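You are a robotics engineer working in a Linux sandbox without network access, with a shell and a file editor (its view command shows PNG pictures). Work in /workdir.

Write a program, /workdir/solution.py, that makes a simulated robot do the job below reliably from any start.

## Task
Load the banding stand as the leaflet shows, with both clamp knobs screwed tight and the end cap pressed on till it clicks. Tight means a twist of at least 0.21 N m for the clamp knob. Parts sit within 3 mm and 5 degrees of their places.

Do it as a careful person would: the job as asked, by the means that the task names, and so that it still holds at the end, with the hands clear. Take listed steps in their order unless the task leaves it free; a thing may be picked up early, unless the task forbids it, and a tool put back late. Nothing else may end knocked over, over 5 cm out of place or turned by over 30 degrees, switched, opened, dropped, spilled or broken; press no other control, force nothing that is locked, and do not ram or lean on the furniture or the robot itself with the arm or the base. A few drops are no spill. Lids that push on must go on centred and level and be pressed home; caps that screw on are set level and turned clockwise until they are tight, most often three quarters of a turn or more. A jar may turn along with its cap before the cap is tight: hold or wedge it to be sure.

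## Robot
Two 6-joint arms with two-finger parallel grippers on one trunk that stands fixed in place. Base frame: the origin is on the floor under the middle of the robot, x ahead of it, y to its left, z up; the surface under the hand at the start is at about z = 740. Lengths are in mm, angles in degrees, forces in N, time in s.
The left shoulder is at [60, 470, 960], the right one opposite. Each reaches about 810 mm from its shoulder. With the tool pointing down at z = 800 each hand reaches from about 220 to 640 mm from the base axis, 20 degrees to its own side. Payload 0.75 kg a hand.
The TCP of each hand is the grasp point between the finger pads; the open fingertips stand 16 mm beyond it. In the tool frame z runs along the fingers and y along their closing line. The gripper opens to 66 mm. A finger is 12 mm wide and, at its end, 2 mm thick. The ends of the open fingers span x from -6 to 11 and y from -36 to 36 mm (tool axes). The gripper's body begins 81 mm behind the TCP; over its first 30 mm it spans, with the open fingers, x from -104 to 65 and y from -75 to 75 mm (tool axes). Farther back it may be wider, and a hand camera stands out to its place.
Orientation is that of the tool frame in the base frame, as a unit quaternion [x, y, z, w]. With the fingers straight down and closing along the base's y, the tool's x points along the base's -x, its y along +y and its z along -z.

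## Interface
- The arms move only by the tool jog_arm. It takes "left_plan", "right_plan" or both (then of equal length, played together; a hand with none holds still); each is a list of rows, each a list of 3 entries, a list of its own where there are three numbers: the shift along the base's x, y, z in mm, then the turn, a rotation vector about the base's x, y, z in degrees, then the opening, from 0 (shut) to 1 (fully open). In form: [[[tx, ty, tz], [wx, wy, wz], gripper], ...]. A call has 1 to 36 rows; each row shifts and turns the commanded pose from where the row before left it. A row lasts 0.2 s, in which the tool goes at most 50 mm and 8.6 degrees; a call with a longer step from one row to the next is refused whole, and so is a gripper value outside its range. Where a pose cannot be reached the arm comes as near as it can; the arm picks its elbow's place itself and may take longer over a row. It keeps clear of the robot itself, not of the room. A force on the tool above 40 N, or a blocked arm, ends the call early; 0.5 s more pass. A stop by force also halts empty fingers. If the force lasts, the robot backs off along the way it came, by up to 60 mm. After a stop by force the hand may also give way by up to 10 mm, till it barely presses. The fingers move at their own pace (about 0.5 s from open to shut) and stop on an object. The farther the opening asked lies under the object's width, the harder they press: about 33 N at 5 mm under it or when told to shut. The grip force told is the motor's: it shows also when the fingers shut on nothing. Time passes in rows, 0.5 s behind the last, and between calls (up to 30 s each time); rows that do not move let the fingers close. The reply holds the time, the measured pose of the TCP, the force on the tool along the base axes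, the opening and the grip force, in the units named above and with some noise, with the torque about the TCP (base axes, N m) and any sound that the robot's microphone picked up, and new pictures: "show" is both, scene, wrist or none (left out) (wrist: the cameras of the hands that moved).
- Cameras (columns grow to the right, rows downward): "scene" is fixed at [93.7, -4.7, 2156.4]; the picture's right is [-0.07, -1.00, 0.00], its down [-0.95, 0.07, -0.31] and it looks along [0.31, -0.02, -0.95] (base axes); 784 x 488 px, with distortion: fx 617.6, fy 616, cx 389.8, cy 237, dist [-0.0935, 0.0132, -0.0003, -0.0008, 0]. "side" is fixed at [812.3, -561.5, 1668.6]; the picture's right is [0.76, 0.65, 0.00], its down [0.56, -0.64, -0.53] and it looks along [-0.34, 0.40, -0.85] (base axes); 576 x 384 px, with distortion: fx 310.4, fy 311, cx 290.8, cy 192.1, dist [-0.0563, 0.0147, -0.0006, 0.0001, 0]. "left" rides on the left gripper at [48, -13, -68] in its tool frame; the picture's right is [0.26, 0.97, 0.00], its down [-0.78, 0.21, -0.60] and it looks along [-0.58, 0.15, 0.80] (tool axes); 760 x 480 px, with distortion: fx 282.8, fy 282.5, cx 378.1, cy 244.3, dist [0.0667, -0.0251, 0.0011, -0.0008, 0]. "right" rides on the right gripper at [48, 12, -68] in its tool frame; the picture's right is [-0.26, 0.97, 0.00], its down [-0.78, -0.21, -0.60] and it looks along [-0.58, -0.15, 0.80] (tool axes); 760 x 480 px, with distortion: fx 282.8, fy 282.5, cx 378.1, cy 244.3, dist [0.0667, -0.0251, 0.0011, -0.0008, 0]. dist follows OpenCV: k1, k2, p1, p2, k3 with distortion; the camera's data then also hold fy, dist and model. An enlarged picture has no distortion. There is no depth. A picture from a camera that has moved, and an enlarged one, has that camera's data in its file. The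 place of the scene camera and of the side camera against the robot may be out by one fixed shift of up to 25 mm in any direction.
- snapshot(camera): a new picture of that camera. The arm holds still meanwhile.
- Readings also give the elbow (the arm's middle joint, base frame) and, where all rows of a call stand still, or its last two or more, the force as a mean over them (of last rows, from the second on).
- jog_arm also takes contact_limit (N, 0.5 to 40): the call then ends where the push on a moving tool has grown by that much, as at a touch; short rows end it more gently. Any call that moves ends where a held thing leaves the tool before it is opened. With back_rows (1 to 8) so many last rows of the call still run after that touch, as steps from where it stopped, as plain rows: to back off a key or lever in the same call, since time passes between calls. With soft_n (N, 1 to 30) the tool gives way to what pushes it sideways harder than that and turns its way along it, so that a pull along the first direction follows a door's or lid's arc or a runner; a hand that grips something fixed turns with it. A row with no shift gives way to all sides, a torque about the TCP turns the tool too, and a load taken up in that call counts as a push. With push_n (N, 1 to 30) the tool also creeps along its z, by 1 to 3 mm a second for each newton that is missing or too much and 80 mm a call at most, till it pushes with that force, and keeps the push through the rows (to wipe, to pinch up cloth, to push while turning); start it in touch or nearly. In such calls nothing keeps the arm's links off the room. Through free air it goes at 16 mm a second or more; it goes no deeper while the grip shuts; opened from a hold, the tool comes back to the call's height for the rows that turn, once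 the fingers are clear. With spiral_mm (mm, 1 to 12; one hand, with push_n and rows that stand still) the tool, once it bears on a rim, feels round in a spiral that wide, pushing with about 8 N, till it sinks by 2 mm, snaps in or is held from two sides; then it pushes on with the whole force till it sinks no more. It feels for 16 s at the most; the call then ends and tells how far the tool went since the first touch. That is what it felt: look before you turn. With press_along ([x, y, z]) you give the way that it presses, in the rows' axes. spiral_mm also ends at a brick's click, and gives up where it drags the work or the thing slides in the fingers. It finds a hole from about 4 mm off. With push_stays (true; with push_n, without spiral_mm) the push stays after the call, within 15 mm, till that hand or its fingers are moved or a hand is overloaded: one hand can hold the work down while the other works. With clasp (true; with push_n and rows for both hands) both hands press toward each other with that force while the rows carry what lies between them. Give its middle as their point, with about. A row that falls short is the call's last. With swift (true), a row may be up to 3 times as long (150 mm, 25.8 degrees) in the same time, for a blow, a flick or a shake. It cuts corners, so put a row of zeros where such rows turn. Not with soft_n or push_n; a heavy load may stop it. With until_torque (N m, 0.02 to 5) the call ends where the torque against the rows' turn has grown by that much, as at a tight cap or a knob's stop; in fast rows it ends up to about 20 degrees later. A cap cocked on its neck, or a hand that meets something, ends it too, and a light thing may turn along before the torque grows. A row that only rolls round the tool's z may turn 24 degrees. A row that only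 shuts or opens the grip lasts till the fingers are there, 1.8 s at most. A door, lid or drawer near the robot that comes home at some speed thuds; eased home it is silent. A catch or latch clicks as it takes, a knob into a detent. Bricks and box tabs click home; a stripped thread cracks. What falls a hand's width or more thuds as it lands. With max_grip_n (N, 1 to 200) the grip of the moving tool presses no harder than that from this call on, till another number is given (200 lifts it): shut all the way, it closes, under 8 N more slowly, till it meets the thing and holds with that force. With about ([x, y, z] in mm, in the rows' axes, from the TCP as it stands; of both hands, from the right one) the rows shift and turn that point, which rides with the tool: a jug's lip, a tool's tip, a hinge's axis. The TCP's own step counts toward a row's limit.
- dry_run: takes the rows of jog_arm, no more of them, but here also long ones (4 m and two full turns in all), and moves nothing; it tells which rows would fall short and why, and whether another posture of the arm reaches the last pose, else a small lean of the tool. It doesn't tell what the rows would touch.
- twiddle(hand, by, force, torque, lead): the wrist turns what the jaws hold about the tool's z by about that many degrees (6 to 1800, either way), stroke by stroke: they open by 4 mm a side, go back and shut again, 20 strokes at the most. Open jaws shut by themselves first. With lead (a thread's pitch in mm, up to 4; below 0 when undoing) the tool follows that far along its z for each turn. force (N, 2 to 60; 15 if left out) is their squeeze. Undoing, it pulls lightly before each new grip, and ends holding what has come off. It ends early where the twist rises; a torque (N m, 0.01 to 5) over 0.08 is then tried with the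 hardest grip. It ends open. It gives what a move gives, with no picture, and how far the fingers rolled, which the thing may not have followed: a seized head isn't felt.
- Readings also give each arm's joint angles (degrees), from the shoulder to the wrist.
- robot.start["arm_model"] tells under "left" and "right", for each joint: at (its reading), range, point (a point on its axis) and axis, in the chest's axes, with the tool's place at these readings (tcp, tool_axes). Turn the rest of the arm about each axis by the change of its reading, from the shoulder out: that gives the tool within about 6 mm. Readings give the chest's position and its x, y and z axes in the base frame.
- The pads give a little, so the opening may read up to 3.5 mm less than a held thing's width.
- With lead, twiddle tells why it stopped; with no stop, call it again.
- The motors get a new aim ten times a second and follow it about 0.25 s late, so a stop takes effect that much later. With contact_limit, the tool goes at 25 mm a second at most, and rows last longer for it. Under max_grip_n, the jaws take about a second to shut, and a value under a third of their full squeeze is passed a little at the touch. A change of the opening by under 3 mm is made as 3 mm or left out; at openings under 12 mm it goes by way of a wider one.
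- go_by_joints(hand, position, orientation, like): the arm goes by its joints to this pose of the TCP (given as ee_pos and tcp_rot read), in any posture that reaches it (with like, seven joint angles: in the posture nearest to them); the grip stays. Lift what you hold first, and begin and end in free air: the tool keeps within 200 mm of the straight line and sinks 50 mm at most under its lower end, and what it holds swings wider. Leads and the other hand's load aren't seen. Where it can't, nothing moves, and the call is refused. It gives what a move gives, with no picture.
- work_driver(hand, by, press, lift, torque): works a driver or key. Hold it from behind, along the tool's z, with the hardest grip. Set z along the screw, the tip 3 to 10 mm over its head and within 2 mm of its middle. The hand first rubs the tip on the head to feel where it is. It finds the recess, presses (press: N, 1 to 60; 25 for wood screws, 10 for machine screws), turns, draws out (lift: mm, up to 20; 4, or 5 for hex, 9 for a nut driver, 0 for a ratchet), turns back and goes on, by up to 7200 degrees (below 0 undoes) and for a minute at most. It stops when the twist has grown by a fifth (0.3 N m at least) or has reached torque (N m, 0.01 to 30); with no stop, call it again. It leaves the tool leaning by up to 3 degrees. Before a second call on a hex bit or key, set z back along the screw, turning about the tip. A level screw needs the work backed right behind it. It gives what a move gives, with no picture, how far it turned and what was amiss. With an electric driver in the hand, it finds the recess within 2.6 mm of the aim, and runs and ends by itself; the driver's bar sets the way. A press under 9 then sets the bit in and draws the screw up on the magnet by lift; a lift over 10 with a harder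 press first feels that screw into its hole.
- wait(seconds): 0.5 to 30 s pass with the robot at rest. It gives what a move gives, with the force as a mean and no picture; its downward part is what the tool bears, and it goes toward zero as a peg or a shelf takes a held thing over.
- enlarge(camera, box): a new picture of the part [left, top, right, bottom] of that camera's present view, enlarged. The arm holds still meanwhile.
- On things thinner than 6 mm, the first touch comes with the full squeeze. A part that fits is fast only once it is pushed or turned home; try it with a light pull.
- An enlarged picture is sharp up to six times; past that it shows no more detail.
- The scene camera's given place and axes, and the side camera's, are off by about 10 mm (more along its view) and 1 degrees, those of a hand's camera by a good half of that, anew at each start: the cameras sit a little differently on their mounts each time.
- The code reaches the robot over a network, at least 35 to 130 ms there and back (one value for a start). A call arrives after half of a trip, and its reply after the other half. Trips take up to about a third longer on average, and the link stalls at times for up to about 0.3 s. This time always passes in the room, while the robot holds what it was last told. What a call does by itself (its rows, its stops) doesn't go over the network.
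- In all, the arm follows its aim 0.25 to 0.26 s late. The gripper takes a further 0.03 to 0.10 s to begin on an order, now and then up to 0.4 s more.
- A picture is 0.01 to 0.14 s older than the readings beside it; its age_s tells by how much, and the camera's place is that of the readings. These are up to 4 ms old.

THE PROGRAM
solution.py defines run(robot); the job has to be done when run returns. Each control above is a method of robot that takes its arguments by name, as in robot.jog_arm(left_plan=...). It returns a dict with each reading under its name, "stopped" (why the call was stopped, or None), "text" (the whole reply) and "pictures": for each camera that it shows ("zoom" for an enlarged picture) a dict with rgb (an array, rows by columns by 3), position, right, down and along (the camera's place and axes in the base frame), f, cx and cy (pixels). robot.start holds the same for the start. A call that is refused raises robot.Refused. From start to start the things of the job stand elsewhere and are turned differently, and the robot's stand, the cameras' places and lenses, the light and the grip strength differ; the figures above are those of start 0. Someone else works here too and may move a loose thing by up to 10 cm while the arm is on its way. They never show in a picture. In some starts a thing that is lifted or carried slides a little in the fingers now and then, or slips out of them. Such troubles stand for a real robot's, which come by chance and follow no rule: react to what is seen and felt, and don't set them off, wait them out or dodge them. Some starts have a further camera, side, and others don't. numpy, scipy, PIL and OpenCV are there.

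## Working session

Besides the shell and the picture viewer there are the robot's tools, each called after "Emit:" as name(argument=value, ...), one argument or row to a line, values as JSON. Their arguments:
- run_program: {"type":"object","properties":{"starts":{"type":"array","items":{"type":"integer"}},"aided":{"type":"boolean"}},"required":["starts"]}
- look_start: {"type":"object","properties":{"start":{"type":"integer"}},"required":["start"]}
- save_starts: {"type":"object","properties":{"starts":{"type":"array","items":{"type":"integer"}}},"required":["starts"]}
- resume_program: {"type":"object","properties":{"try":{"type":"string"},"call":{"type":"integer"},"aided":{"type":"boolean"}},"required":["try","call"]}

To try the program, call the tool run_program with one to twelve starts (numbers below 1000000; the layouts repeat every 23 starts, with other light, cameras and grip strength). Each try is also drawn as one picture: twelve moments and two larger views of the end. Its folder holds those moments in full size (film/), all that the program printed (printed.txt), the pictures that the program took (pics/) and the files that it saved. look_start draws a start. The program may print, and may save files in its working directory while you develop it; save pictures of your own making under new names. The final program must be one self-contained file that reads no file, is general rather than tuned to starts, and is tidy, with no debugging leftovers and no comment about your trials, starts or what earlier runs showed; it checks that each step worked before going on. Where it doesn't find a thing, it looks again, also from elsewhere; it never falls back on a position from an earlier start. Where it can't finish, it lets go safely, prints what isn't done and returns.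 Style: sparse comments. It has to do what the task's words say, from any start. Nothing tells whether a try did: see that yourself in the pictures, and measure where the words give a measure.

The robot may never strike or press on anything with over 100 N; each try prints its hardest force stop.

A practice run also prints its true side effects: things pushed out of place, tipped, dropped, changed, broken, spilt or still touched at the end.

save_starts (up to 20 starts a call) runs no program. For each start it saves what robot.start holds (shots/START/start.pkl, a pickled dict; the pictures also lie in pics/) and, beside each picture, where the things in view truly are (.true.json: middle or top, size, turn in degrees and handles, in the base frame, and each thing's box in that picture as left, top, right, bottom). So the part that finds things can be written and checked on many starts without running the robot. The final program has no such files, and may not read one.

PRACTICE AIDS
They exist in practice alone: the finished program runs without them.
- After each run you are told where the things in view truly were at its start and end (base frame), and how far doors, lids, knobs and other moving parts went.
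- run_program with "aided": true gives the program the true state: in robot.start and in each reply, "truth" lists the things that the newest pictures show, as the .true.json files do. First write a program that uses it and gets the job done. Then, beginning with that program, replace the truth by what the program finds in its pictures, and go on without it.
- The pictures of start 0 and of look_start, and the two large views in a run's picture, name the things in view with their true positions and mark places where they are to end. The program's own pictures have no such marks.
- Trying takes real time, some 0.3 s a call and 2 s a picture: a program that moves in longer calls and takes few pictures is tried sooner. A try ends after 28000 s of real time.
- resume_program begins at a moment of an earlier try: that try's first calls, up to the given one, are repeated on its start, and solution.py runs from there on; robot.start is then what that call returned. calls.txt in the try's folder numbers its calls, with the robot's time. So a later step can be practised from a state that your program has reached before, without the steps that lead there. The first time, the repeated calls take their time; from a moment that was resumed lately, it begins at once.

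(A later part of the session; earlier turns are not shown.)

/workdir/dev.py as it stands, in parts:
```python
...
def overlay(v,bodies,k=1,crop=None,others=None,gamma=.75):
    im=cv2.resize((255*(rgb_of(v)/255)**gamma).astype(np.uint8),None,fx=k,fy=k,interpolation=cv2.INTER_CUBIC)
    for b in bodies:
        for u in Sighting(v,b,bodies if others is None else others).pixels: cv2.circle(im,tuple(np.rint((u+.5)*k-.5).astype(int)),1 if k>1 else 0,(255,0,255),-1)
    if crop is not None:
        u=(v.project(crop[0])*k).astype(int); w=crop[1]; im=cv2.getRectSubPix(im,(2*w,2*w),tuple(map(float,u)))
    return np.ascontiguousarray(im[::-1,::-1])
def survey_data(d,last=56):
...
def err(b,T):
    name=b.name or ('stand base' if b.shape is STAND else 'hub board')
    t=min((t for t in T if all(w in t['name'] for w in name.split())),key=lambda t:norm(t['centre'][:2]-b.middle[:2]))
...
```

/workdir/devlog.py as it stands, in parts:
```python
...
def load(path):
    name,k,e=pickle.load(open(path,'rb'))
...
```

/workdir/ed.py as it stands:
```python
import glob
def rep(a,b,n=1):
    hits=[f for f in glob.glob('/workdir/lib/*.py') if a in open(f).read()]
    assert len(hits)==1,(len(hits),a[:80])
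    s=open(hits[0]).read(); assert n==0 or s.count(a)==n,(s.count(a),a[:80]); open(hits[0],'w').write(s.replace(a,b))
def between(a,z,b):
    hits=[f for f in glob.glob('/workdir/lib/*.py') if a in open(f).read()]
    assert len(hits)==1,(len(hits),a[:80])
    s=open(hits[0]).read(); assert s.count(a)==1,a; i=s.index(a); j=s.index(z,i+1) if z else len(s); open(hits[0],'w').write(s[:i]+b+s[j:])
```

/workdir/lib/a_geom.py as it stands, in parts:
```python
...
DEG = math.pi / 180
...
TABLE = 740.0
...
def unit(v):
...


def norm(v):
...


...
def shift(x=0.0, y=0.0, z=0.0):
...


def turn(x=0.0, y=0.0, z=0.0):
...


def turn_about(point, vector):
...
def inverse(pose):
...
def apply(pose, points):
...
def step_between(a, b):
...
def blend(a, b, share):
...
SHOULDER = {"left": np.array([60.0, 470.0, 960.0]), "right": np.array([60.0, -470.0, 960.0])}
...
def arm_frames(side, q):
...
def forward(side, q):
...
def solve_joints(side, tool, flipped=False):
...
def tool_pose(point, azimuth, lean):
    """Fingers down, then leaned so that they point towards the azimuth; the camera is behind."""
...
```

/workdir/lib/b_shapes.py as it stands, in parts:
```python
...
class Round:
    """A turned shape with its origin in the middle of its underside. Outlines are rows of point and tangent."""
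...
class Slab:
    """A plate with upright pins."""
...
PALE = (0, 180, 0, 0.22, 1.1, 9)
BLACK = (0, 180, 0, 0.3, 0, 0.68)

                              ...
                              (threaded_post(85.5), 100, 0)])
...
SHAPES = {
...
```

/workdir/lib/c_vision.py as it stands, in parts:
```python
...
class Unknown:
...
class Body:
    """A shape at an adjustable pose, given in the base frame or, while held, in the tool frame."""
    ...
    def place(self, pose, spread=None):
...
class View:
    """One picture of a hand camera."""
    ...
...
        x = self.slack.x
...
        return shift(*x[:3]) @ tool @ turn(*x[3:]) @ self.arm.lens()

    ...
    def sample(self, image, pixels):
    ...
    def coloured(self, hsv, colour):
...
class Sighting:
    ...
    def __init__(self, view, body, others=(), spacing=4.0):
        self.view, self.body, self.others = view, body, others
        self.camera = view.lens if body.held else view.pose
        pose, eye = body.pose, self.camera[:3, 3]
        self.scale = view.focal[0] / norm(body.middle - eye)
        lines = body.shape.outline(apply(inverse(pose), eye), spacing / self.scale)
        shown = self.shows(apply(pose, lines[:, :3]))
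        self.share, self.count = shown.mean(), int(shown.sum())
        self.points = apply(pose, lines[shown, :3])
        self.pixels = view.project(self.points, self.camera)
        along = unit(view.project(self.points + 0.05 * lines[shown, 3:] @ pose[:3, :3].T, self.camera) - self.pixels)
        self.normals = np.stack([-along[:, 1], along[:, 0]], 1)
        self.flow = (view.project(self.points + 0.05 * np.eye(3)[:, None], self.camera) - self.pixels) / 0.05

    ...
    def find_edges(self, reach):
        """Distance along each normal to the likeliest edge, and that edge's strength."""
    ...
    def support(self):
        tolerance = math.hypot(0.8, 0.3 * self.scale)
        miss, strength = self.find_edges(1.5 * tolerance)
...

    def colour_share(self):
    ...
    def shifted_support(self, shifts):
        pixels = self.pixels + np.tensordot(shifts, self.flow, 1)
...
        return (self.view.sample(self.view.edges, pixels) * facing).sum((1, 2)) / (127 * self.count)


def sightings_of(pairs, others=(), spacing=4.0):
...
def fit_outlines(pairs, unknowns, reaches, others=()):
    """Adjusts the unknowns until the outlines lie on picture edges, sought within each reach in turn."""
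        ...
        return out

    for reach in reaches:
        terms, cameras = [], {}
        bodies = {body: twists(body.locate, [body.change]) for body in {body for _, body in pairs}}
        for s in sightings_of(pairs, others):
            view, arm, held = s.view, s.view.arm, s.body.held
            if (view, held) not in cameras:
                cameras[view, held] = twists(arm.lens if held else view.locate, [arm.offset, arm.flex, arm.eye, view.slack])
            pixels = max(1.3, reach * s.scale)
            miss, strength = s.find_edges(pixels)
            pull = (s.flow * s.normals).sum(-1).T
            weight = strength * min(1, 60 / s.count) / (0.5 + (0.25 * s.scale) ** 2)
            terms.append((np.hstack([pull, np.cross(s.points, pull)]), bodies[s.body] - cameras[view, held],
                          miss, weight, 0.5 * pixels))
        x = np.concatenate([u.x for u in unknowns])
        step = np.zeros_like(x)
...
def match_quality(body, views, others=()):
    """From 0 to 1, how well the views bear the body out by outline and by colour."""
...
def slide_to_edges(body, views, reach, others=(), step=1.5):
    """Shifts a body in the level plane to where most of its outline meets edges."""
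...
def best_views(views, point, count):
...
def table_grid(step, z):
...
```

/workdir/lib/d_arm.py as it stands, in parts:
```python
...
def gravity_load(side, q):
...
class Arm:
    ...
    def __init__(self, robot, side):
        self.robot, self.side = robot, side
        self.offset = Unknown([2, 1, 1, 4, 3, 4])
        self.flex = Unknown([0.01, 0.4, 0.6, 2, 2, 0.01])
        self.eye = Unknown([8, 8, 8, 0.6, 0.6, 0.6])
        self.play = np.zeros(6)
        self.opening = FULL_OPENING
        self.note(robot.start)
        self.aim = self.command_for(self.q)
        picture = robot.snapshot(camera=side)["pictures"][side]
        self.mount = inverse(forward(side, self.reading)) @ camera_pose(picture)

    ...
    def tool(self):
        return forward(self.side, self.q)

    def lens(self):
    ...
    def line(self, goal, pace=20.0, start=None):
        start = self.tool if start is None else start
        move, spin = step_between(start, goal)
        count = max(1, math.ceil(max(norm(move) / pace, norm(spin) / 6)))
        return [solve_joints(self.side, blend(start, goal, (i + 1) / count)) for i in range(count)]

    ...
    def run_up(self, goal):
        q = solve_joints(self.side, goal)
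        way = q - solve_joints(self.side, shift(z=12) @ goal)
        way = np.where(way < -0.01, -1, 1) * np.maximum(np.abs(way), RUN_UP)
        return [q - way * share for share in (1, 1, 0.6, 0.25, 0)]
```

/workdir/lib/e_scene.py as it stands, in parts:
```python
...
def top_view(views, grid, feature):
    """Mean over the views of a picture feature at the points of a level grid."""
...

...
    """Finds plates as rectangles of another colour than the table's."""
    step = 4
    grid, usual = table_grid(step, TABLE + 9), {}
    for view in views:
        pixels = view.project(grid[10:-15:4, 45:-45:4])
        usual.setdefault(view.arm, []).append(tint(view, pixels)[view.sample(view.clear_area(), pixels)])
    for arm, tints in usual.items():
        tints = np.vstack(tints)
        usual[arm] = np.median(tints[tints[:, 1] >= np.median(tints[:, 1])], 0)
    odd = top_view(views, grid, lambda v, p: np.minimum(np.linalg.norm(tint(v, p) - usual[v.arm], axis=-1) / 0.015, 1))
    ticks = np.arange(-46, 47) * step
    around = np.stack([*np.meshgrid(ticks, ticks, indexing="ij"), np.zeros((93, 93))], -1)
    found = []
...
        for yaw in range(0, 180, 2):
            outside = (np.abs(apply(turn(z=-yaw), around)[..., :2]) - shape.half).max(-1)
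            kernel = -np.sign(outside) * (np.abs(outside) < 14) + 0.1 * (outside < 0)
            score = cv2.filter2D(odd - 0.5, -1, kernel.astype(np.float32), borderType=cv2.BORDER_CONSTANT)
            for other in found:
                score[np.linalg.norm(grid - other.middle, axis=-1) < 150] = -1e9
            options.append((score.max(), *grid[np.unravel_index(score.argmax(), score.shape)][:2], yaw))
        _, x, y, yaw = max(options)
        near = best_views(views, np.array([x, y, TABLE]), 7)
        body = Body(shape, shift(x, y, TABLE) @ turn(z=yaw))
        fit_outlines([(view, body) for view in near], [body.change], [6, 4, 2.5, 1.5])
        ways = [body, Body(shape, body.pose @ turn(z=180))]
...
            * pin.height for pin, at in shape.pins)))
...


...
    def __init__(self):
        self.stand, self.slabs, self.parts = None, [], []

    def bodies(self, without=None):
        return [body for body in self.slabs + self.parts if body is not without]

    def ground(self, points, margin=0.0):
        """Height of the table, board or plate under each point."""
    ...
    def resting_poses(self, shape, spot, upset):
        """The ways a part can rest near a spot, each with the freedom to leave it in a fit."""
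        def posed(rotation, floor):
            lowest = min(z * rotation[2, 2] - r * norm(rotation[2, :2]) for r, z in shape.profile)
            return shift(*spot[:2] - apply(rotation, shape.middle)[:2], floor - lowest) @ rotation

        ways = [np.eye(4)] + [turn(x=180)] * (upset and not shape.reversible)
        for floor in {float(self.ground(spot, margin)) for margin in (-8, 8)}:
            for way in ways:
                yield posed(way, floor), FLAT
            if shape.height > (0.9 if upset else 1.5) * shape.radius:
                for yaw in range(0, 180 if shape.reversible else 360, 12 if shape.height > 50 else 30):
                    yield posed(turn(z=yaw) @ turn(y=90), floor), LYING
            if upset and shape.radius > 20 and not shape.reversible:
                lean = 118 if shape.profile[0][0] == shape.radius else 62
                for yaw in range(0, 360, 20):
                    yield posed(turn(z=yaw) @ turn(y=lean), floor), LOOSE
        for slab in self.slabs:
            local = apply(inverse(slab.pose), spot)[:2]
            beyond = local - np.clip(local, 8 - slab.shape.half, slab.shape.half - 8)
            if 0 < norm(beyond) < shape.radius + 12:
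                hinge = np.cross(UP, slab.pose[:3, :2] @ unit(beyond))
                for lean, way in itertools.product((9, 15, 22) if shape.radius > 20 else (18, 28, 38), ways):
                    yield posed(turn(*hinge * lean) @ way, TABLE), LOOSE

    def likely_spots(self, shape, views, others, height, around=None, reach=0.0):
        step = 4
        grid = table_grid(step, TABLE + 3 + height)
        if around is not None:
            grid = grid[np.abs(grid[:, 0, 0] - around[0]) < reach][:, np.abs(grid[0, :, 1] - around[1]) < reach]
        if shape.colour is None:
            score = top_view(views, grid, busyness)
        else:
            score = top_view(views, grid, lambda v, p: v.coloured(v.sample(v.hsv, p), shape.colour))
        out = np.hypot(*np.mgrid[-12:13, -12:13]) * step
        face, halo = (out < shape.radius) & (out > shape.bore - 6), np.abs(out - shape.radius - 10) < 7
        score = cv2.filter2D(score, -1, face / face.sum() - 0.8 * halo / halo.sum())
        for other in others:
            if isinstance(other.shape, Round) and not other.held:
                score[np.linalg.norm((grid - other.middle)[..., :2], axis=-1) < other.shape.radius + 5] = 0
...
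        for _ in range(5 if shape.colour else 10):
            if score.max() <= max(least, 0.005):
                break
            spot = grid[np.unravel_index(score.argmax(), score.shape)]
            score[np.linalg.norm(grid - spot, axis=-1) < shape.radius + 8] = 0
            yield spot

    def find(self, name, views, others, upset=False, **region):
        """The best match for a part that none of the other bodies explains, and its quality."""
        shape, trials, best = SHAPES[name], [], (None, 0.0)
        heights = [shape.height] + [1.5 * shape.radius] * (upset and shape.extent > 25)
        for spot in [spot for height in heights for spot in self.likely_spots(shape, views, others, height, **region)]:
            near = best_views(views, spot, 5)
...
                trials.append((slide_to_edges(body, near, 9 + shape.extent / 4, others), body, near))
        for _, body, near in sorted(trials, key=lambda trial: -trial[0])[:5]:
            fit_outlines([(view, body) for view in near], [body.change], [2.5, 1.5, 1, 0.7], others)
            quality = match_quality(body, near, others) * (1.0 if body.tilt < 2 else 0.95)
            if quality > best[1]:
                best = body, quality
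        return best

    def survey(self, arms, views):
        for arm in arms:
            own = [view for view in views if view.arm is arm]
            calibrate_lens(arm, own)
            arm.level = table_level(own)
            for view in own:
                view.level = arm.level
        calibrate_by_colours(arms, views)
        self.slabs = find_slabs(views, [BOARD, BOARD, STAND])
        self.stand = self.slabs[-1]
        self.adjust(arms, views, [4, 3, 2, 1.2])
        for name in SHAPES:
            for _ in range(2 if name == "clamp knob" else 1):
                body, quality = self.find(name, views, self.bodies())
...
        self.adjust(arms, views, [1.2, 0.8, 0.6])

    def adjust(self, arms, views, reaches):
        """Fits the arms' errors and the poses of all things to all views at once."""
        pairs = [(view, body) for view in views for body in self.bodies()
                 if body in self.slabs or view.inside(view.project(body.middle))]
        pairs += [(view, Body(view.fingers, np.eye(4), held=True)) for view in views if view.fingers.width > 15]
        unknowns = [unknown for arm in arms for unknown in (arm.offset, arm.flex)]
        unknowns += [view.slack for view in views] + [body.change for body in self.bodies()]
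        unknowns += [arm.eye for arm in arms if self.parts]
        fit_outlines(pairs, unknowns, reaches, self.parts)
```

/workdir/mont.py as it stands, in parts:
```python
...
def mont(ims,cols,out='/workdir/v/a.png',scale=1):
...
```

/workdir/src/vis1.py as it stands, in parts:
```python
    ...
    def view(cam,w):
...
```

```bash
cd /workdir && cat > t3.py <<'E'
from dev import *
out=[]
for d in sys.argv[2:]:
    arms,views,T=survey_data(d); S=Scene(); S.survey(arms,views)
    S.parts=[b for b in S.parts if norm(err(b,T)[0])<13 and b.quality>.6]
    for v in views: v.slack.spread*=5
    S.adjust(arms,views,[1,.7,.6,.6])
    P=np.array([b.middle for b in S.bodies()]); Q=P-np.array([err(b,T)[0] for b in S.bodies()])
    f=lambda x:shift(x[0],x[1])@turn(z=x[2]); r=least_squares(lambda x:(apply(f(x),P)-Q)[:,:2].ravel(),np.zeros(3)); print(d,'map rms',r.fun.std().round(2))
    for a in arms:
        V=[v for v in views if v.arm is a]
        out.append((d,a.side,np.array([v.reading for v in V]),np.array([f(r.x)@v.tool for v in V])))
pickle.dump(out,open(sys.argv[1],'wb'))
E
(python t3.py /tmp/c1.pkl runs/008_start0 runs/009_start{1,2,3,4} &  python t3.py /tmp/c2.pkl runs/009_start{5,6,8,9,10}; wait); cat > t4.py <<'E'
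from dev import *
O=pickle.load(open('/tmp/c1.pkl','rb'))+pickle.load(open('/tmp/c2.pkl','rb'))
def test(name,feat):
    R=[];X=[];dof=0
    for d,h,Q,TT in O:
        A=[];b=[];Q0=np.vstack([solve_joints(h,tool_pose((250,SHOULDER[h][1]*400/470,1050),0,0)),Q])
        for i,(q,T) in enumerate(zip(Q,TT)):
            q1=solve_joints(h,T); F=forward(h,q1)@shift(48,0,-68)
            J=np.array([np.r_[step_between(F,forward(h,q1+.01*e)@shift(48,0,-68))]*100 for e in np.eye(6)]).T
            W=np.array([1,1,1,4,4,4.]); A.append(np.hstack([J]+feat(h,q,J,np.sign(q-Q0[i]),F))*W[:,None]); b.append(J@(q1-q)*W)
        A=np.vstack(A);b=np.concatenate(b); x,_,rk,_=np.linalg.lstsq(A,b,rcond=1e-4); R.append((b-A@x).reshape(-1,6)*np.sqrt(72/(72-rk))); X.append(x[6:])
    print(name,np.vstack(R).std(0),np.vstack(R).std().round(3),'\n    mean',np.median(X,0),'sd',np.std(X,0))
fl=lambda h,q,J,s,F:[(J*gravity_load(h,q))[:,1:5]]
test('off',lambda *a:[])
test('flex',fl)
test('back',lambda h,q,J,s,F:[J*s])
test('gain',lambda h,q,J,s,F:[J*q/100])
test('base',lambda h,q,J,s,F:[np.eye(6)[:,:3]])
test('gsign',lambda h,q,J,s,F:[(J*np.tanh(gravity_load(h,q)*100))[:,3:5]])
test('gain+flex',lambda h,q,J,s,F:[J*q/100]+fl(h,q,J,s,F))
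test('gain+back',lambda h,q,J,s,F:[J*q/100,J*s])
E
python t4.py
```

```text
runs/008_start0 map rms 0.84
runs/009_start1 map rms 0.81
runs/009_start2 map rms 0.83
runs/009_start3 map rms 0.78
runs/009_start4 map rms 0.79
runs/009_start5 map rms 0.89
runs/009_start6 map rms 1.07
runs/009_start8 map rms 0.87
runs/009_start9 map rms 0.74
runs/009_start10 map rms 0.86
off [1.34 1.59 1.1  0.66 0.7  0.45] 1.062 
    mean [] sd []
flex [1.32 1.59 0.77 0.83 0.73 0.46] 1.03 
    mean [ 0.03 -0.32  1.19  1.88] sd [0.58 2.29 2.99 2.15]
back [1.32 1.58 1.13 0.71 0.73 0.57] 1.078 
    mean [-0.01 -0.02  0.01 -0.02 -0.01 -0.02] sd [0.06 0.03 0.04 0.04 0.03 0.05]
gain [1.14 1.11 0.81 0.74 0.76 0.71] 0.903 
    mean [ 0.04  0.34  0.39 -0.22  0.19 -0.05] sd [0.69 0.37 0.47 0.39 0.39 0.15]
base [0.64 0.67 0.71 0.61 0.53 0.27] 0.594 
    mean [-0.33  1.65  1.46] sd [4.54 2.15 1.14]
gsign [1.33 1.55 1.12 0.74 0.72 0.45] 1.063 
    mean [0.05 0.03] sd [0.1  0.05]
gain+flex [1.12 1.07 0.78 0.77 0.8  0.74] 0.9 
    mean [ 0.04  1.37  0.37  3.73  0.38 -0.05 -1.05  1.15 18.15  1.34] sd [ 0.68  2.21  0.59  4.59  0.73  0.16  2.67  4.43 21.2   2.88]
gain+back [1.17 1.14 0.83 0.77 0.78 0.73] 0.927 
    mean [ 0.05  0.32  0.36 -0.07  0.34 -0.04 -0.01 -0.01  0.01 -0.02 -0.   -0.01] sd [0.74 0.36 0.51 0.48 0.41 0.13 0.02 0.03 0.04 0.04 0.04 0.08]
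```

```bash
cd /workdir && cat > t3.py <<'E'
from dev import *
out=[]
for d in sys.argv[2:]:
    arms,views,T=survey_data(d); S=Scene(); S.survey(arms,views)
    S.parts=[b for b in S.parts if norm(err(b,T)[0])<13 and b.quality>.6]
    for b in S.bodies():
        e,a=err(b,T); e[2]=0; sp=b.change.spread.copy(); sp[:2]=.3
        b.place(shift(*-e)@b.pose,sp); b.change.x[:3]=e
    for v in views: v.slack.spread*=8
    S.adjust(arms,views,[1,.7,.6,.6])
    B=S.bodies(); rows=[];rhs=[]; N=6*len(views)+6*len(B); K=N+10+len(B)
    for s in sightings_of([(v,b) for v in views for b in B],S.parts):
        miss,st=s.find_edges(1.3); pull=(s.flow*s.normals).sum(-1).T; A=np.zeros((s.count,K)); v=s.view; i=views.index(v); j=B.index(s.body)
        A[:,6*i:6*i+6]=-np.hstack([pull,np.cross(s.points-v.pose[:3,3],pull)*DEG]); A[:,6*len(views)+6*j:][:,:6]=np.hstack([pull,np.cross(s.points-s.body.middle,pull)*DEG])
        u=s.pixels-v.centre; n=s.normals; r2=((u/283)**2).sum(1)
        A[:,N+5*arms.index(v.arm):][:,:5]=np.c_[(u*n).sum(1)/100,u[:,1]*n[:,1]/100,n,(u*n).sum(1)*r2/100]
        loc=apply(inverse(s.body.pose),s.points); loc[:,2]=0
        if isinstance(s.body.shape,Slab): o=np.c_[np.sign(loc[:,:2])*(np.abs(loc[:,:2])>s.body.shape.half-.01),loc[:,2]]
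        else: o=unit(loc)*(np.linalg.norm(loc,axis=1)>s.body.shape.radius-.01)[:,None]
        A[:,N+10+j]=((o@s.body.pose[:3,:3].T)*pull).sum(1)
        w=np.sqrt(st/(1+(miss/.7)**2)**2); rows.append(A*w[:,None]); rhs.append(miss*w)
    A=np.vstack(rows);b=np.concatenate(rhs); sd=np.r_[np.full(6*len(views),20),np.concatenate([x.change.spread for x in B]),np.full(K-N,5)]; x0=np.r_[np.zeros(6*len(views)),np.concatenate([x.change.x for x in B]),np.zeros(K-N)]
    x=np.linalg.solve(A.T@A+np.diag(1/sd**2),A.T@b-x0/sd**2)
    print(d[-7:],x[N:N+5],x[N+5:N+10],'size',x[N+10:])
    for a in arms:
        V=[v for v in views if v.arm is a]
        out.append((d,a.side,np.array([v.reading for v in V]),np.array([v.tool for v in V])))
pickle.dump(out,open(sys.argv[1],'wb'))
E
(python t3.py /tmp/c1.pkl runs/008_start0 runs/009_start{1,2,3,4} &  python t3.py /tmp/c2.pkl runs/009_start{5,6,8,9,10}; wait); python t4.py
```

```text
_start0 [ 0.11 -0.13 -0.24  0.28 -0.01] [ 0.07 -0.15 -0.21  0.68 -0.03] size [-0.09  0.02 -0.23 -0.2  -0.06 -0.04 -0.13 -0.11 -0.17  0.07 -0.22 -0.22 -0.19]
_start1 [-0.06 -0.06 -0.1   0.06 -0.05] [ 0.08 -0.09 -0.08  0.31 -0.02] size [ 0.02 -0.21 -0.24 -0.11 -0.08 -0.01 -0.07 -0.07 -0.14 -0.04 -0.18 -0.14 -0.14 -0.05]
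_start2 [ 0.06 -0.11 -0.21  0.36 -0.01] [-0.03 -0.25 -0.46  0.71  0.02] size [-0.25 -0.13 -0.2  -0.19  0.04 -0.1  -0.13 -0.28 -0.16  0.1  -0.19 -0.2  -0.2   0.03]
_start3 [-0.12 -0.02 -0.34 -0.35 -0.02] [-0.04 -0.06 -0.13  0.28 -0.02] size [ 0.01 -0.12 -0.05 -0.14 -0.01 -0.05 -0.04 -0.14 -0.27 -0.   -0.18 -0.11 -0.25  0.01]
_start4 [ 0.06 -0.11 -0.29  0.4  -0.08] [ 0.08 -0.15 -0.3   0.48 -0.03] size [-0.04 -0.14 -0.2  -0.19  0.02 -0.08 -0.09 -0.08 -0.19 -0.   -0.08 -0.22 -0.19 -0.06]
_start5 [ 0.02 -0.19  0.01  0.23  0.01] [-0.   -0.2  -0.17  0.34 -0.  ] size [-0.11 -0.26 -0.15 -0.22  0.01 -0.05 -0.11 -0.19 -0.24 -0.02 -0.24 -0.08 -0.39 -0.04]
_start6 [ 0.15 -0.19 -0.38  0.52 -0.02] [ 0.14 -0.24 -0.29  0.69 -0.04] size [-0.21 -0.1  -0.3  -0.2  -0.   -0.09 -0.09 -0.13 -0.2  -0.02 -0.22 -0.15 -0.18 -0.06]
_start8 [ 0.07 -0.17  0.    0.42  0.01] [ 0.25 -0.21 -0.18  1.09 -0.01] size [-0.07 -0.29 -0.24 -0.12 -0.02 -0.03 -0.09 -0.15 -0.3  -0.01 -0.18 -0.19]
_start9 [ 0.15 -0.18 -0.38  0.82 -0.01] [ 0.08 -0.11 -0.    0.33  0.01] size [-0.19 -0.12 -0.22 -0.17  0.04 -0.09 -0.06 -0.06 -0.16  0.1  -0.25 -0.2  -0.31 -0.  ]
start10 [ 0.2  -0.21 -0.12  0.76 -0.  ] [ 0.18 -0.15 -0.14  0.75 -0.02] size [-0.15 -0.24 -0.24 -0.19  0.   -0.04 -0.07 -0.2  -0.31 -0.02 -0.15 -0.23 -0.24]
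off [1.22 1.55 1.15 0.67 0.69 0.41] 1.027 
    mean [] sd []
flex [1.21 1.55 0.86 0.78 0.71 0.41] 0.995 
    mean [0.02 0.99 0.56 0.33] sd [0.56 2.07 3.17 2.49]
back [1.2  1.52 1.17 0.71 0.7  0.54] 1.036 
    mean [-0.03 -0.01  0.01 -0.02 -0.02 -0.03] sd [0.06 0.03 0.03 0.04 0.03 0.05]
gain [1.05 1.15 0.91 0.73 0.73 0.67] 0.893 
    mean [-0.17  0.17  0.1  -0.22 -0.14 -0.07] sd [0.61 0.37 0.36 0.46 0.46 0.13]
base [0.63 0.81 0.83 0.63 0.54 0.3 ] 0.65 
    mean [-0.51  1.26  0.19] sd [4.03 2.14 1.13]
gsign [1.22 1.52 1.16 0.71 0.68 0.41] 1.026 
    mean [0.03 0.03] sd [0.11 0.05]
gain+flex [1.04 1.12 0.88 0.76 0.77 0.69] 0.893 
    mean [-0.15  1.28  0.12  2.39 -0.07 -0.07 -1.27  2.24 11.03 -1.42] sd [ 0.61  1.8   0.49  5.43  0.88  0.14  2.2   3.51 25.26  3.73]
gain+back [1.08 1.17 0.92 0.76 0.76 0.67] 0.914 
    mean [-0.16  0.16  0.13 -0.17 -0.06 -0.05 -0.02 -0.01  0.   -0.02 -0.02 -0.03] sd [0.65 0.35 0.4  0.56 0.49 0.12 0.02 0.03 0.04 0.04 0.03 0.08]
```

```bash
cd /workdir && sed -i '/^test(/d' t4.py && cat >> t4.py <<'E'
eye=lambda h,q,J,s,F:[np.kron(np.eye(2),F[:3,:3])[:,:5]]
base=lambda h,q,J,s,F:[np.eye(6)[:,:3]]
def tilt(h,q,J,s,F): return [np.array([np.r_[np.cross(e,F[:3,3]-SHOULDER[h])*DEG,e] for e in np.eye(3)[:2]]).T]
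def links(h,q,J,s,F):
    e,w,t=arm_frames(h,q); return [np.array([np.r_[v,0,0,0] for v in (unit(e[:3,3]-SHOULDER[h]),e[:3,0],e[:3,1])]).T]
back=lambda h,q,J,s,F:[J*s]; gain=lambda h,q,J,s,F:[J*q/100]
for n in ('eye','eye base','eye fl','eye tilt','eye links','eye back','eye gain'):
    test(n,lambda *a:sum((globals()[k](*a) for k in n.split()),[]))
E
python t4.py
```

```text
eye [1.21 1.42 1.18 0.62 0.56 0.36] 0.978 
    mean [ 0.17  0.12 -0.43  0.03 -0.  ] sd [0.59 0.6  0.64 0.09 0.09]
eye base [0.54 0.72 0.88 0.57 0.48 0.29] 0.609 
    mean [ 0.52  0.23  0.13  0.   -0.01 -0.05  0.94  0.26] sd [0.26 0.32 0.58 0.07 0.09 4.1  2.11 1.46]
eye fl [1.17 1.45 0.88 0.71 0.64 0.36] 0.944 
    mean [ 0.24  0.09 -0.7   0.02  0.03  0.07  1.44 -0.89 -0.67] sd [0.51 0.64 0.78 0.1  0.1  0.57 2.24 2.79 3.55]
eye tilt [1.06 1.19 1.05 0.62 0.52 0.36] 0.86 
    mean [ 0.32  0.18 -0.54  0.01 -0.06 -0.1   0.23] sd [0.5  0.5  0.67 0.07 0.08 0.33 0.37]
eye links [0.94 1.41 0.91 0.6  0.54 0.37] 0.868 
    mean [ 0.23  0.13 -0.06  0.01 -0.    0.72 -0.11  0.87] sd [0.49 0.61 1.3  0.07 0.09 1.41 2.53 2.66]
eye back [1.15 1.35 1.22 0.64 0.58 0.49] 0.971 
    mean [ 0.14  0.06 -1.3   0.02 -0.   -0.04 -0.01  0.03 -0.01  0.01 -0.04] sd [0.71 0.77 1.45 0.09 0.09 0.09 0.03 0.04 0.04 0.03 0.05]
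eye gain [0.95 1.02 0.95 0.7  0.61 0.68] 0.837 
    mean [ 0.48  0.18 -0.76  0.02 -0.01 -0.38  0.15  0.03 -0.03 -0.14 -0.07] sd [0.23 0.62 1.07 0.1  0.08 0.64 0.44 0.31 0.5  0.45 0.11]
```

```bash
cd /workdir && cat > t3.py <<'E'
from dev import *
def locate(self):
    x=self.slack.x; b=self.arm.flex.x; s=SHOULDER[self.arm.side]
    tool=forward(self.arm.side,self.reading+self.arm.offset.x+b[:6]*self.load)
    if len(b)>6: tool=shift(*b[6:9])@turn_about(s,[*b[9:11],0])@tool
    return shift(*x[:3])@tool@turn(*x[3:])@self.arm.lens()
View.locate=locate
for d in sys.argv[1:]:
    arms,views,T=survey_data(d); S=Scene(); S.survey(arms,views)
    S.parts=[b for b in S.parts if norm(err(b,T)[0])<13 and b.quality>.6]
    c=lambda:np.round(np.sum([(v.slack.x/v.slack.spread)**2 for v in views]))
    S.adjust(arms,views,[1,.6]); c0=c()
    for a in arms: a.flex.x=np.r_[a.flex.x,np.zeros(5)]; a.flex.spread=np.r_[a.flex.spread,2,2,4,.5,.5]
    S.adjust(arms,views,[1,.7,.6]); c1=c()
    print(d[-7:],c0,c1,*[a.flex.x[[1,2,3,4,6,7,8,9,10]] for a in arms])
E
(python t3.py runs/008_start0 runs/009_start{1,2,3,4} &  python t3.py runs/009_start{5,6,8,9,10}; wait)
```

```text
_start0 44.0 22.0 [ 0.07 -0.16  0.09  0.27  0.16  1.17  1.53 -0.06  0.57] [-0.06 -0.08 -0.24  0.41 -0.14 -1.18  1.36 -0.11  0.47]
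_start1 36.0 15.0 [-0.15  0.07 -0.1   0.21  0.07  1.76  3.07 -0.22 -0.06] [-0.2  -0.05 -0.31  0.08 -0.12 -1.76  1.6  -0.05 -0.3 ]
_start2 28.0 17.0 [-0.07 -0.16 -0.26  0.44  0.02 -0.17  2.54 -0.   -0.17] [-0.12 -0.12 -0.3   0.86 -0.04  0.18  2.58 -0.16  0.14]
_start3 28.0 15.0 [ 0.08 -0.02 -0.69 -0.36  0.07  1.62  1.74 -0.17  0.18] [-0.06 -0.05 -0.41  0.14 -0.07 -1.62  2.2  -0.11  0.19]
_start4 29.0 16.0 [ 0.02 -0.06  0.22  0.62  0.07 -0.9   1.69 -0.01  0.41] [-0.06 -0.12  0.5   1.21 -0.08  0.89  0.65 -0.26  0.1 ]
_start5 35.0 22.0 [ 0.18 -0.18  0.08  0.44 -0.25 -0.43  1.2   0.29  0.04] [-0.16 -0.05  0.4   0.52  0.22  0.41  2.    0.19  0.09]
_start6 43.0 29.0 [ 0.17 -0.1   0.09  0.3  -0.05 -0.92  0.23  0.18  0.3 ] [-0.06 -0.13 -0.35  1.08  0.02  0.86  1.86 -0.14 -0.16]
_start8 40.0 24.0 [ 0.11 -0.1  -0.16  0.32 -0.03 -0.39  1.04  0.08  0.5 ] [-0.23 -0.15 -0.47  0.45  0.03  0.38  0.42 -0.34  0.48]
_start9 100.0 16.0 [ 0.03 -0.06 -0.39  0.61 -0.04  2.75 -1.51 -0.07  0.04] [-0.09 -0.18 -0.13  0.54  0.06 -2.74 -0.98  0.33  0.5 ]
start10 24.0 20.0 [ 0.02  0.01  0.15 -0.01 -0.06  0.07  1.07  0.11 -0.02] [-0.1  -0.08  0.1   1.32  0.03 -0.08  1.5  -0.07  0.02]
```

```bash
cd /workdir && python - <<'E'
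from ed import *
rep("        tool = forward(self.arm.side, self.reading + self.arm.offset.x + self.arm.flex.x * self.load)","        tool = self.arm.forward(self.reading + self.arm.offset.x + self.arm.flex.x * self.load)")
rep("[arm.offset, arm.flex, arm.eye, view.slack])","[*arm.errors, arm.eye, view.slack])")
rep("for unknown in (arm.offset, arm.flex)]","for unknown in arm.errors]")
rep("        self.flex = Unknown([0.01, 0.4, 0.6, 2, 2, 0.01])\n","""        self.flex = Unknown([0.01, 0.4, 0.6, 1.5, 1.5, 0.01])
        self.footing = Unknown([3, 3, 4, 0.4, 0.4])
        self.errors = [self.offset, self.flex, self.footing]
""")
rep("""        return forward(self.side, self.q)
""","""        return self.forward(self.q)

    def base(self):
        return shift(*self.footing.x[:3]) @ turn_about(SHOULDER[self.side], [*self.footing.x[3:], 0])

    def forward(self, q):
        return self.base() @ forward(self.side, q)

    def solve(self, tool):
        return solve_joints(self.side, inverse(self.base()) @ tool)
""")
rep("[solve_joints(self.side, blend(","[self.solve(blend(")
rep("q = solve_joints(self.side, goal)","q = self.solve(goal)")
rep("q - solve_joints(self.side, shift(z=12) @ goal)","q - self.solve(shift(z=12) @ goal)")
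E
cat > t2.py <<'E'
from dev import *
ims=[]
for d in sys.argv[2:]:
    t0=time.time(); arms,views,T=survey_data(d); S=Scene(); S.survey(arms,views)
    P=np.array([b.middle for b in S.bodies()]); Q=P-np.array([err(b,T)[0] for b in S.bodies()])
    f=lambda x:shift(x[0],x[1])@turn(z=x[2]); r=least_squares(lambda x:(apply(f(x),Q)-P)[:,:2].ravel(),np.zeros(3),loss='soft_l1',f_scale=.5)
    for t in T: t['centre']=apply(f(r.x),t['centre'])
    print(d[-7:],'%.0fs'%(time.time()-t0),'slack',np.round(np.sum([(v.slack.x/v.slack.spread)**2 for v in views])),'q',np.array([b.quality for b in S.parts]))
    for b in S.bodies():
        e,a=err(b,T)
        if norm(e[:2])>2.2 or abs(a)>2.5 or (b.name and abs(e[2])>1.6):
            print('   BAD',b.name,e,round(a,1)); p=b.middle-e
            ims+=[overlay(v,S.bodies(),1,(p,90)) for v in best_views(views,p,5)]+[overlay(v,S.bodies(),1,(b.middle,90)) for v in best_views(views,b.middle,1)]
            ims+=[0*ims[0]]*(-len(ims)%6)
if ims: mont(ims[:36],6,sys.argv[1])
E
(python t2.py v/a.png runs/008_start0 runs/009_start{1,2,3,4} > /tmp/a.txt 2>&1 &  python t2.py v/b.png runs/009_start{8,10,5,6,9} >/tmp/b.txt 2>&1; wait); cat /tmp/a.txt /tmp/b.txt
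```

```text
_start0 13s slack 23.0 q [0.82 0.83 0.83 0.75 0.8  0.32 0.81 0.8  0.82 0.77 0.75 0.66]
   BAD film reel [-25.66 189.47 -30.33] 89.3
   BAD spacer sleeve [ -2.78 418.85  13.23] -90.0
_start1 13s slack 14.0 q [0.87 0.87 0.78 0.79 0.83 0.15 0.85 0.89 0.82 0.77 0.75 0.82]
   BAD film reel [-69.93 229.11 -27.27] 78.2
_start2 13s slack 17.0 q [0.9  0.87 0.87 0.78 0.83 0.65 0.82 0.86 0.85 0.82 0.77 0.73]
   BAD film reel [ 209.97 -488.89  -30.04] 90.7
_start3 13s slack 15.0 q [0.88 0.81 0.85 0.78 0.86 0.35 0.74 0.82 0.8  0.75 0.71 0.77]
   BAD film reel [ 85.7  236.36 -29.94] 90.0
_start4 12s slack 16.0 q [0.88 0.88 0.84 0.8  0.91 0.35 0.88 0.88 0.88 0.84 0.77 0.8 ]
   BAD film reel [ -9.25 357.53 -26.89] 78.6
_start8 13s slack 24.0 q [0.92 0.9  0.89 0.78 0.86 0.4  0.84 0.83 0.86 0.29 0.6  0.76]
   BAD film reel [ 195.   -605.27  -30.15] 92.7
   BAD clamp knob [84.29 -7.54 -7.55] 0.0
   BAD end cap [-12.47 -42.62   2.31] 91.7
   BAD spacer sleeve [-55.26 589.77  13.09] -90.0
start10 13s slack 21.0 q [0.88 0.9  0.81 0.84 0.82 0.71 0.72 0.8  0.85 0.79 0.76 0.52]
   BAD  [-0.22 -0.68 -5.17] 180.0
   BAD spacer sleeve [ 62.13 -94.03   1.46] 3.5
_start5 14s slack 23.0 q [0.86 0.88 0.76 0.79 0.82 0.6  0.79 0.81 0.85 0.76 0.84 0.78]
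_start6 13s slack 29.0 q [0.89 0.87 0.86 0.66 0.9  0.34 0.79 0.9  0.82 0.78 0.75 0.73]
   BAD green hub [-0.31  2.2   0.26] 0.1
   BAD film reel [-10.07  -1.7    0.14] 0.0
_start9 14s slack 16.0 q [0.79 0.82 0.77 0.76 0.88 0.26 0.8  0.76 0.8  0.77 0.76 0.78]
   BAD film reel [-13.06  -4.02   0.06] 0.1
```

View /workdir/v/b.png

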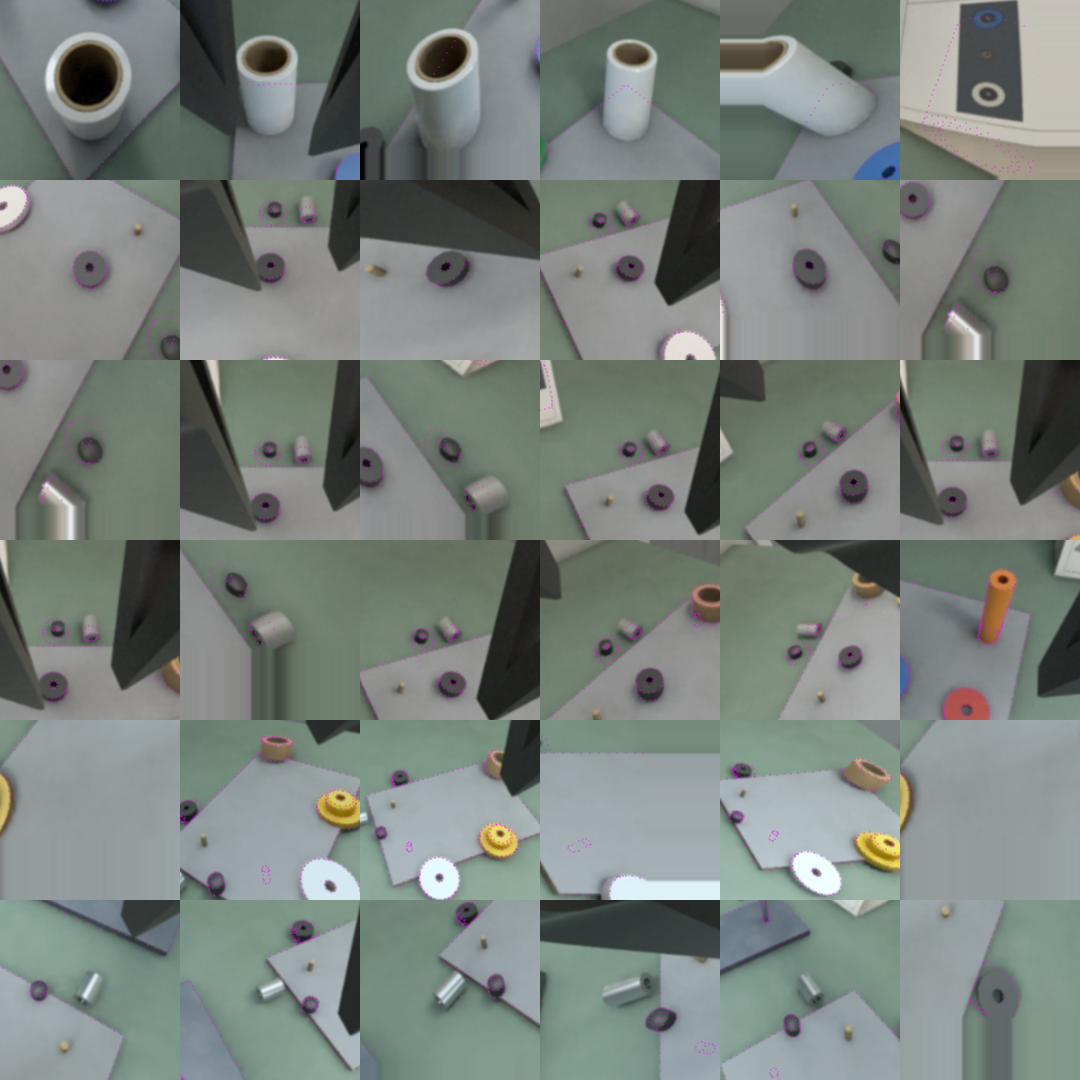

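```bash
cd /workdir && python - <<'E'
from ed import *
rep('''        return float(np.mean(np.minimum(strength * 1.6, 1) * np.exp(-0.5 * (miss / tolerance) ** 2)))
''','''        found = unit(self.view.sample(self.view.edges, self.pixels + miss[:, None] * self.normals))
        parallel = np.clip((found * self.facing).sum(1) * 2 - 0.8, 0, 1)
        return float(np.mean(np.minimum(strength * 1.6, 1) * parallel * np.exp(-0.5 * (miss / tolerance) ** 2)))
''')
rep('''        nx, ny = self.normals.T
        facing = np.stack([nx * nx - ny * ny, 2 * nx * ny], 1)
        return (self.view.sample(self.view.edges, pixels) * facing)''','''        return (self.view.sample(self.view.edges, pixels) * self.facing)''')
rep('''        self.flow = (''','''        self.facing = np.stack([along[:, 1] ** 2 - along[:, 0] ** 2, -2 * along.prod(1)], 1)
        self.flow = (''')
rep("BLACK = (","CARDBOARD = (33, 16, 0.25, 0.8, 0, 9)\nBLACK = (")
between("    def likely_spots(","        for other in others:",'''    def likely_spots(self, views, others, colour, bore, radius, height, around=None, reach=0.0):
        step = 4
        grid = table_grid(step, TABLE + 3 + height)
        if around is not None:
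            grid = grid[np.abs(grid[:, 0, 0] - around[0]) < reach][:, np.abs(grid[0, :, 1] - around[1]) < reach]
        score = top_view(views, grid, (lambda v, p: v.coloured(v.sample(v.hsv, p), colour)) if colour else busyness)
        out = np.hypot(*np.mgrid[-12:13, -12:13]) * step
        face, halo = (out < radius) & (out > bore - 6), np.abs(out - radius - 10) < 7
        score = cv2.filter2D(score, -1, face / face.sum() - 0.7 * halo / halo.sum())
''')
rep("range(5 if shape.colour else 10)","range(4 if colour else 12)")
rep("least = 0.25 * score.max()","least = 0.2 * score.max()")
rep("< shape.radius + 8] = 0","< radius + 8] = 0")
between("        heights = [shape.height]","            fit_outlines([(view, body) for view in near], [body.change], [2.5",'''        signs = [(shape.colour, shape.bore, shape.radius, min(shape.height, 40 if shape.colour else 20))]
        if name == "film reel":
            signs = signs * upset + [(CARDBOARD, 0, 22, shape.height)]
        for spot in [spot for sign in signs for spot in self.likely_spots(views, others, *sign, **region)]:
            near, poses = best_views(views, (spot + [*spot[:2], TABLE]) / 2, 5), []
            for pose, freedom in self.resting_poses(shape, spot, upset):
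                body = Body(shape, pose, freedom, name)
                score = slide_to_edges(body, near, 9 + shape.extent / 4, others)
                if not any(overlap(body, other) for other in others):
                    poses.append((score, body, near))
            trials += sorted(poses, key=lambda trial: -trial[0])[:3]
        for _, body, near in sorted(trials, key=lambda trial: -trial[0])[:5 if shape.colour else 10]:
''')
rep('''class Scene:''','''def overlap(body, other):
    return isinstance(other.shape, Round) and not other.held and other.tilt < 45 and \\
        norm((body.middle - other.middle)[:2]) < 0.8 * (body.shape.radius + other.shape.radius)


class Scene:''')
between("        ways = [body, Body(shape","    return found",'''        ways = [Body(way, body.pose @ turn(z=yaw)) for way in kinds for yaw in (0, 180)]
        found.append(max(ways, key=lambda way: sum(
            slide_to_edges(Body(pin, way.pose @ shift(*at)), best_views(views, apply(way.pose, at + pin.middle), 6), 3)
            * pin.height for pin, at in way.shape.pins)))
''')
rep('''    for shape in shapes:
        options = []''','''    for kinds in wanted:
        shape, options = kinds[0], []''')
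rep("def find_slabs(views, shapes):","def find_slabs(views, wanted):")
rep("[BOARD, BOARD, STAND]","[BOARDS, BOARDS, [STAND]]")
rep("BOARD = Slab((260, 180, 8), [(Round([(3.5, 0), (3.5, 18)]), 90, 45)])","BOARDS = [Slab((260, 180, 8), [(Round([(3.5, 0), (3.5, 18)]), x, 45)]) for x in (-90, 90)]")
rep('''                body.quality = quality
                self.parts.append(body)''','''                if quality > 0.45:
                    body.quality = quality
                    self.parts.append(body)
                else:
                    print("missing", name, quality)''')
E
(python t2.py v/a.png runs/008_start0 runs/009_start{1,2,3,4} > /tmp/a.txt 2>&1 &  python t2.py v/b.png runs/009_start{8,10,5,6,9} >/tmp/b.txt 2>&1; wait); cat /tmp/a.txt /tmp/b.txt
```

```text
missing spacer sleeve 0.2834119873370114
_start0 13s slack 23.0 q [0.82 0.78 0.81 0.71 0.77 0.71 0.79 0.79 0.8  0.73 0.66]
missing film reel 0.3121387616524267
_start1 12s slack 14.0 q [0.86 0.85 0.79 0.75 0.81 0.84 0.87 0.76 0.67 0.66 0.75]
   BAD  [-0.53  1.2  -5.21] 179.9
_start2 12s slack 16.0 q [0.9  0.85 0.87 0.75 0.82 0.78 0.79 0.85 0.82 0.78 0.71 0.6 ]
missing clamp knob 0.13500048205648646
_start3 13s slack 15.0 q [0.88 0.81 0.83 0.74 0.85 0.73 0.7  0.87 0.7  0.63 0.69]
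_start4 12s slack 17.0 q [0.87 0.85 0.83 0.73 0.87 0.69 0.86 0.86 0.81 0.77 0.68 0.72]
missing clamp knob 0.1425826988708539
missing spacer sleeve 0.3938645337045545
_start8 13s slack 26.0 q [0.92 0.88 0.89 0.73 0.82 0.83 0.82 0.82 0.82 0.68]
   BAD  [-0.11  1.33 -5.24] 179.8
missing spacer sleeve 0.29721859502148434
start10 13s slack 20.0 q [0.88 0.87 0.81 0.8  0.8  0.7  0.62 0.79 0.78 0.72 0.64]
missing film reel 0.3322295059331696
_start5 12s slack 22.0 q [0.85 0.83 0.73 0.71 0.78 0.74 0.78 0.8  0.71 0.67 0.7 ]
_start6 12s slack 30.0 q [0.89 0.81 0.85 0.63 0.87 0.74 0.77 0.87 0.76 0.68 0.65 0.66]
_start9 13s slack 15.0 q [0.78 0.79 0.77 0.72 0.85 0.73 0.77 0.76 0.74 0.67 0.65 0.52]
```

```bash
cd /workdir && python - <<'E'
from ed import *
rep("< shape.radius + 12:","< shape.radius + 14 + shape.height / 4:")
E
cat > t5.py <<'E'
from dev import *
ims=[]
for d,name,k in (('runs/008_start0','spacer sleeve',0),('runs/009_start8','spacer sleeve',0),('runs/009_start10','spacer sleeve',0),('runs/009_start9','spacer sleeve',0),('runs/009_start3','clamp knob',0)):
    arms,views,T=survey_data(d); S=Scene(); S.survey(arms,views)
    P=np.array([b.middle for b in S.bodies()]); Q=P-np.array([err(b,T)[0] for b in S.bodies()])
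    f=lambda x:shift(x[0],x[1])@turn(z=x[2]); r=least_squares(lambda x:(apply(f(x),Q)-P)[:,:2].ravel(),np.zeros(3),loss='soft_l1',f_scale=.5)
    O=[b for b in S.bodies() if b.name!='spacer sleeve']
    t=max((t for t in T if t['name']==name),key=lambda t:min(norm(b.middle-t['centre']) for b in O)); p=apply(f(r.x),t['centre']); sh=SHAPES[name]
    print([int(norm((s-p)[:2])) for s in S.likely_spots(views,O,sh.colour,sh.bore,sh.radius,min(20,sh.height))])
    near=best_views(views,p,5); res=[]
    for pose,fr in S.resting_poses(sh,p,False):
        b=Body(sh,pose,fr,name); sc=slide_to_edges(b,near,12,O); fit_outlines([(v,b) for v in near],[b.change],[2.5,1.5,1,.7],O); res.append((match_quality(b,near,O),sc,b))
    q,sc,b=max(res,key=lambda x:x[0]); print(q,sc,max(x[1] for x in res),b.middle-p,b.tilt)
    ims+=[overlay(v,[b],3,(p,110),O) for v in near]
mont(ims,5)
E
python t5.py
```

```text
missing spacer sleeve 0.2834119873370114
[16, 159, 21, 159, 284, 348, 270, 185, 257, 431, 286, 370]
0.3462252406821736 0.30864034191427475 0.30864034191427475 [ 0.62 -0.96  1.22] 89.14180515323315
missing clamp knob 0.1425826988708539
missing spacer sleeve 0.3938645337045545
[19, 442, 531, 357, 223, 422, 232, 33, 392, 589, 804, 131]
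0.594821507032811 0.5375764097314306 0.5375764097314306 [-0.37 -2.36  0.59] 87.92030965915508
missing spacer sleeve 0.29721859502148434
[239, 66, 161, 18, 96, 166, 331, 137, 23, 147, 283, 507]
0.5756030424728317 0.46025376260653256 0.46025376260653256 [-0.2  -0.68  0.14] 89.09071178401575
[4, 147, 375, 130, 276, 316, 85, 799, 235, 216, 984, 261]
0.5276080063797174 0.5849929799371576 0.5849929799371576 [ 0.82 -0.25 -0.  ] 0.015536801735782414
missing clamp knob 0.13500048205648646
[238, 281, 1, 208]
0.7191290479636689 0.5173849144513376 0.5854416602182867 [-0.67  1.21 -0.13] 36.13544932383109
```

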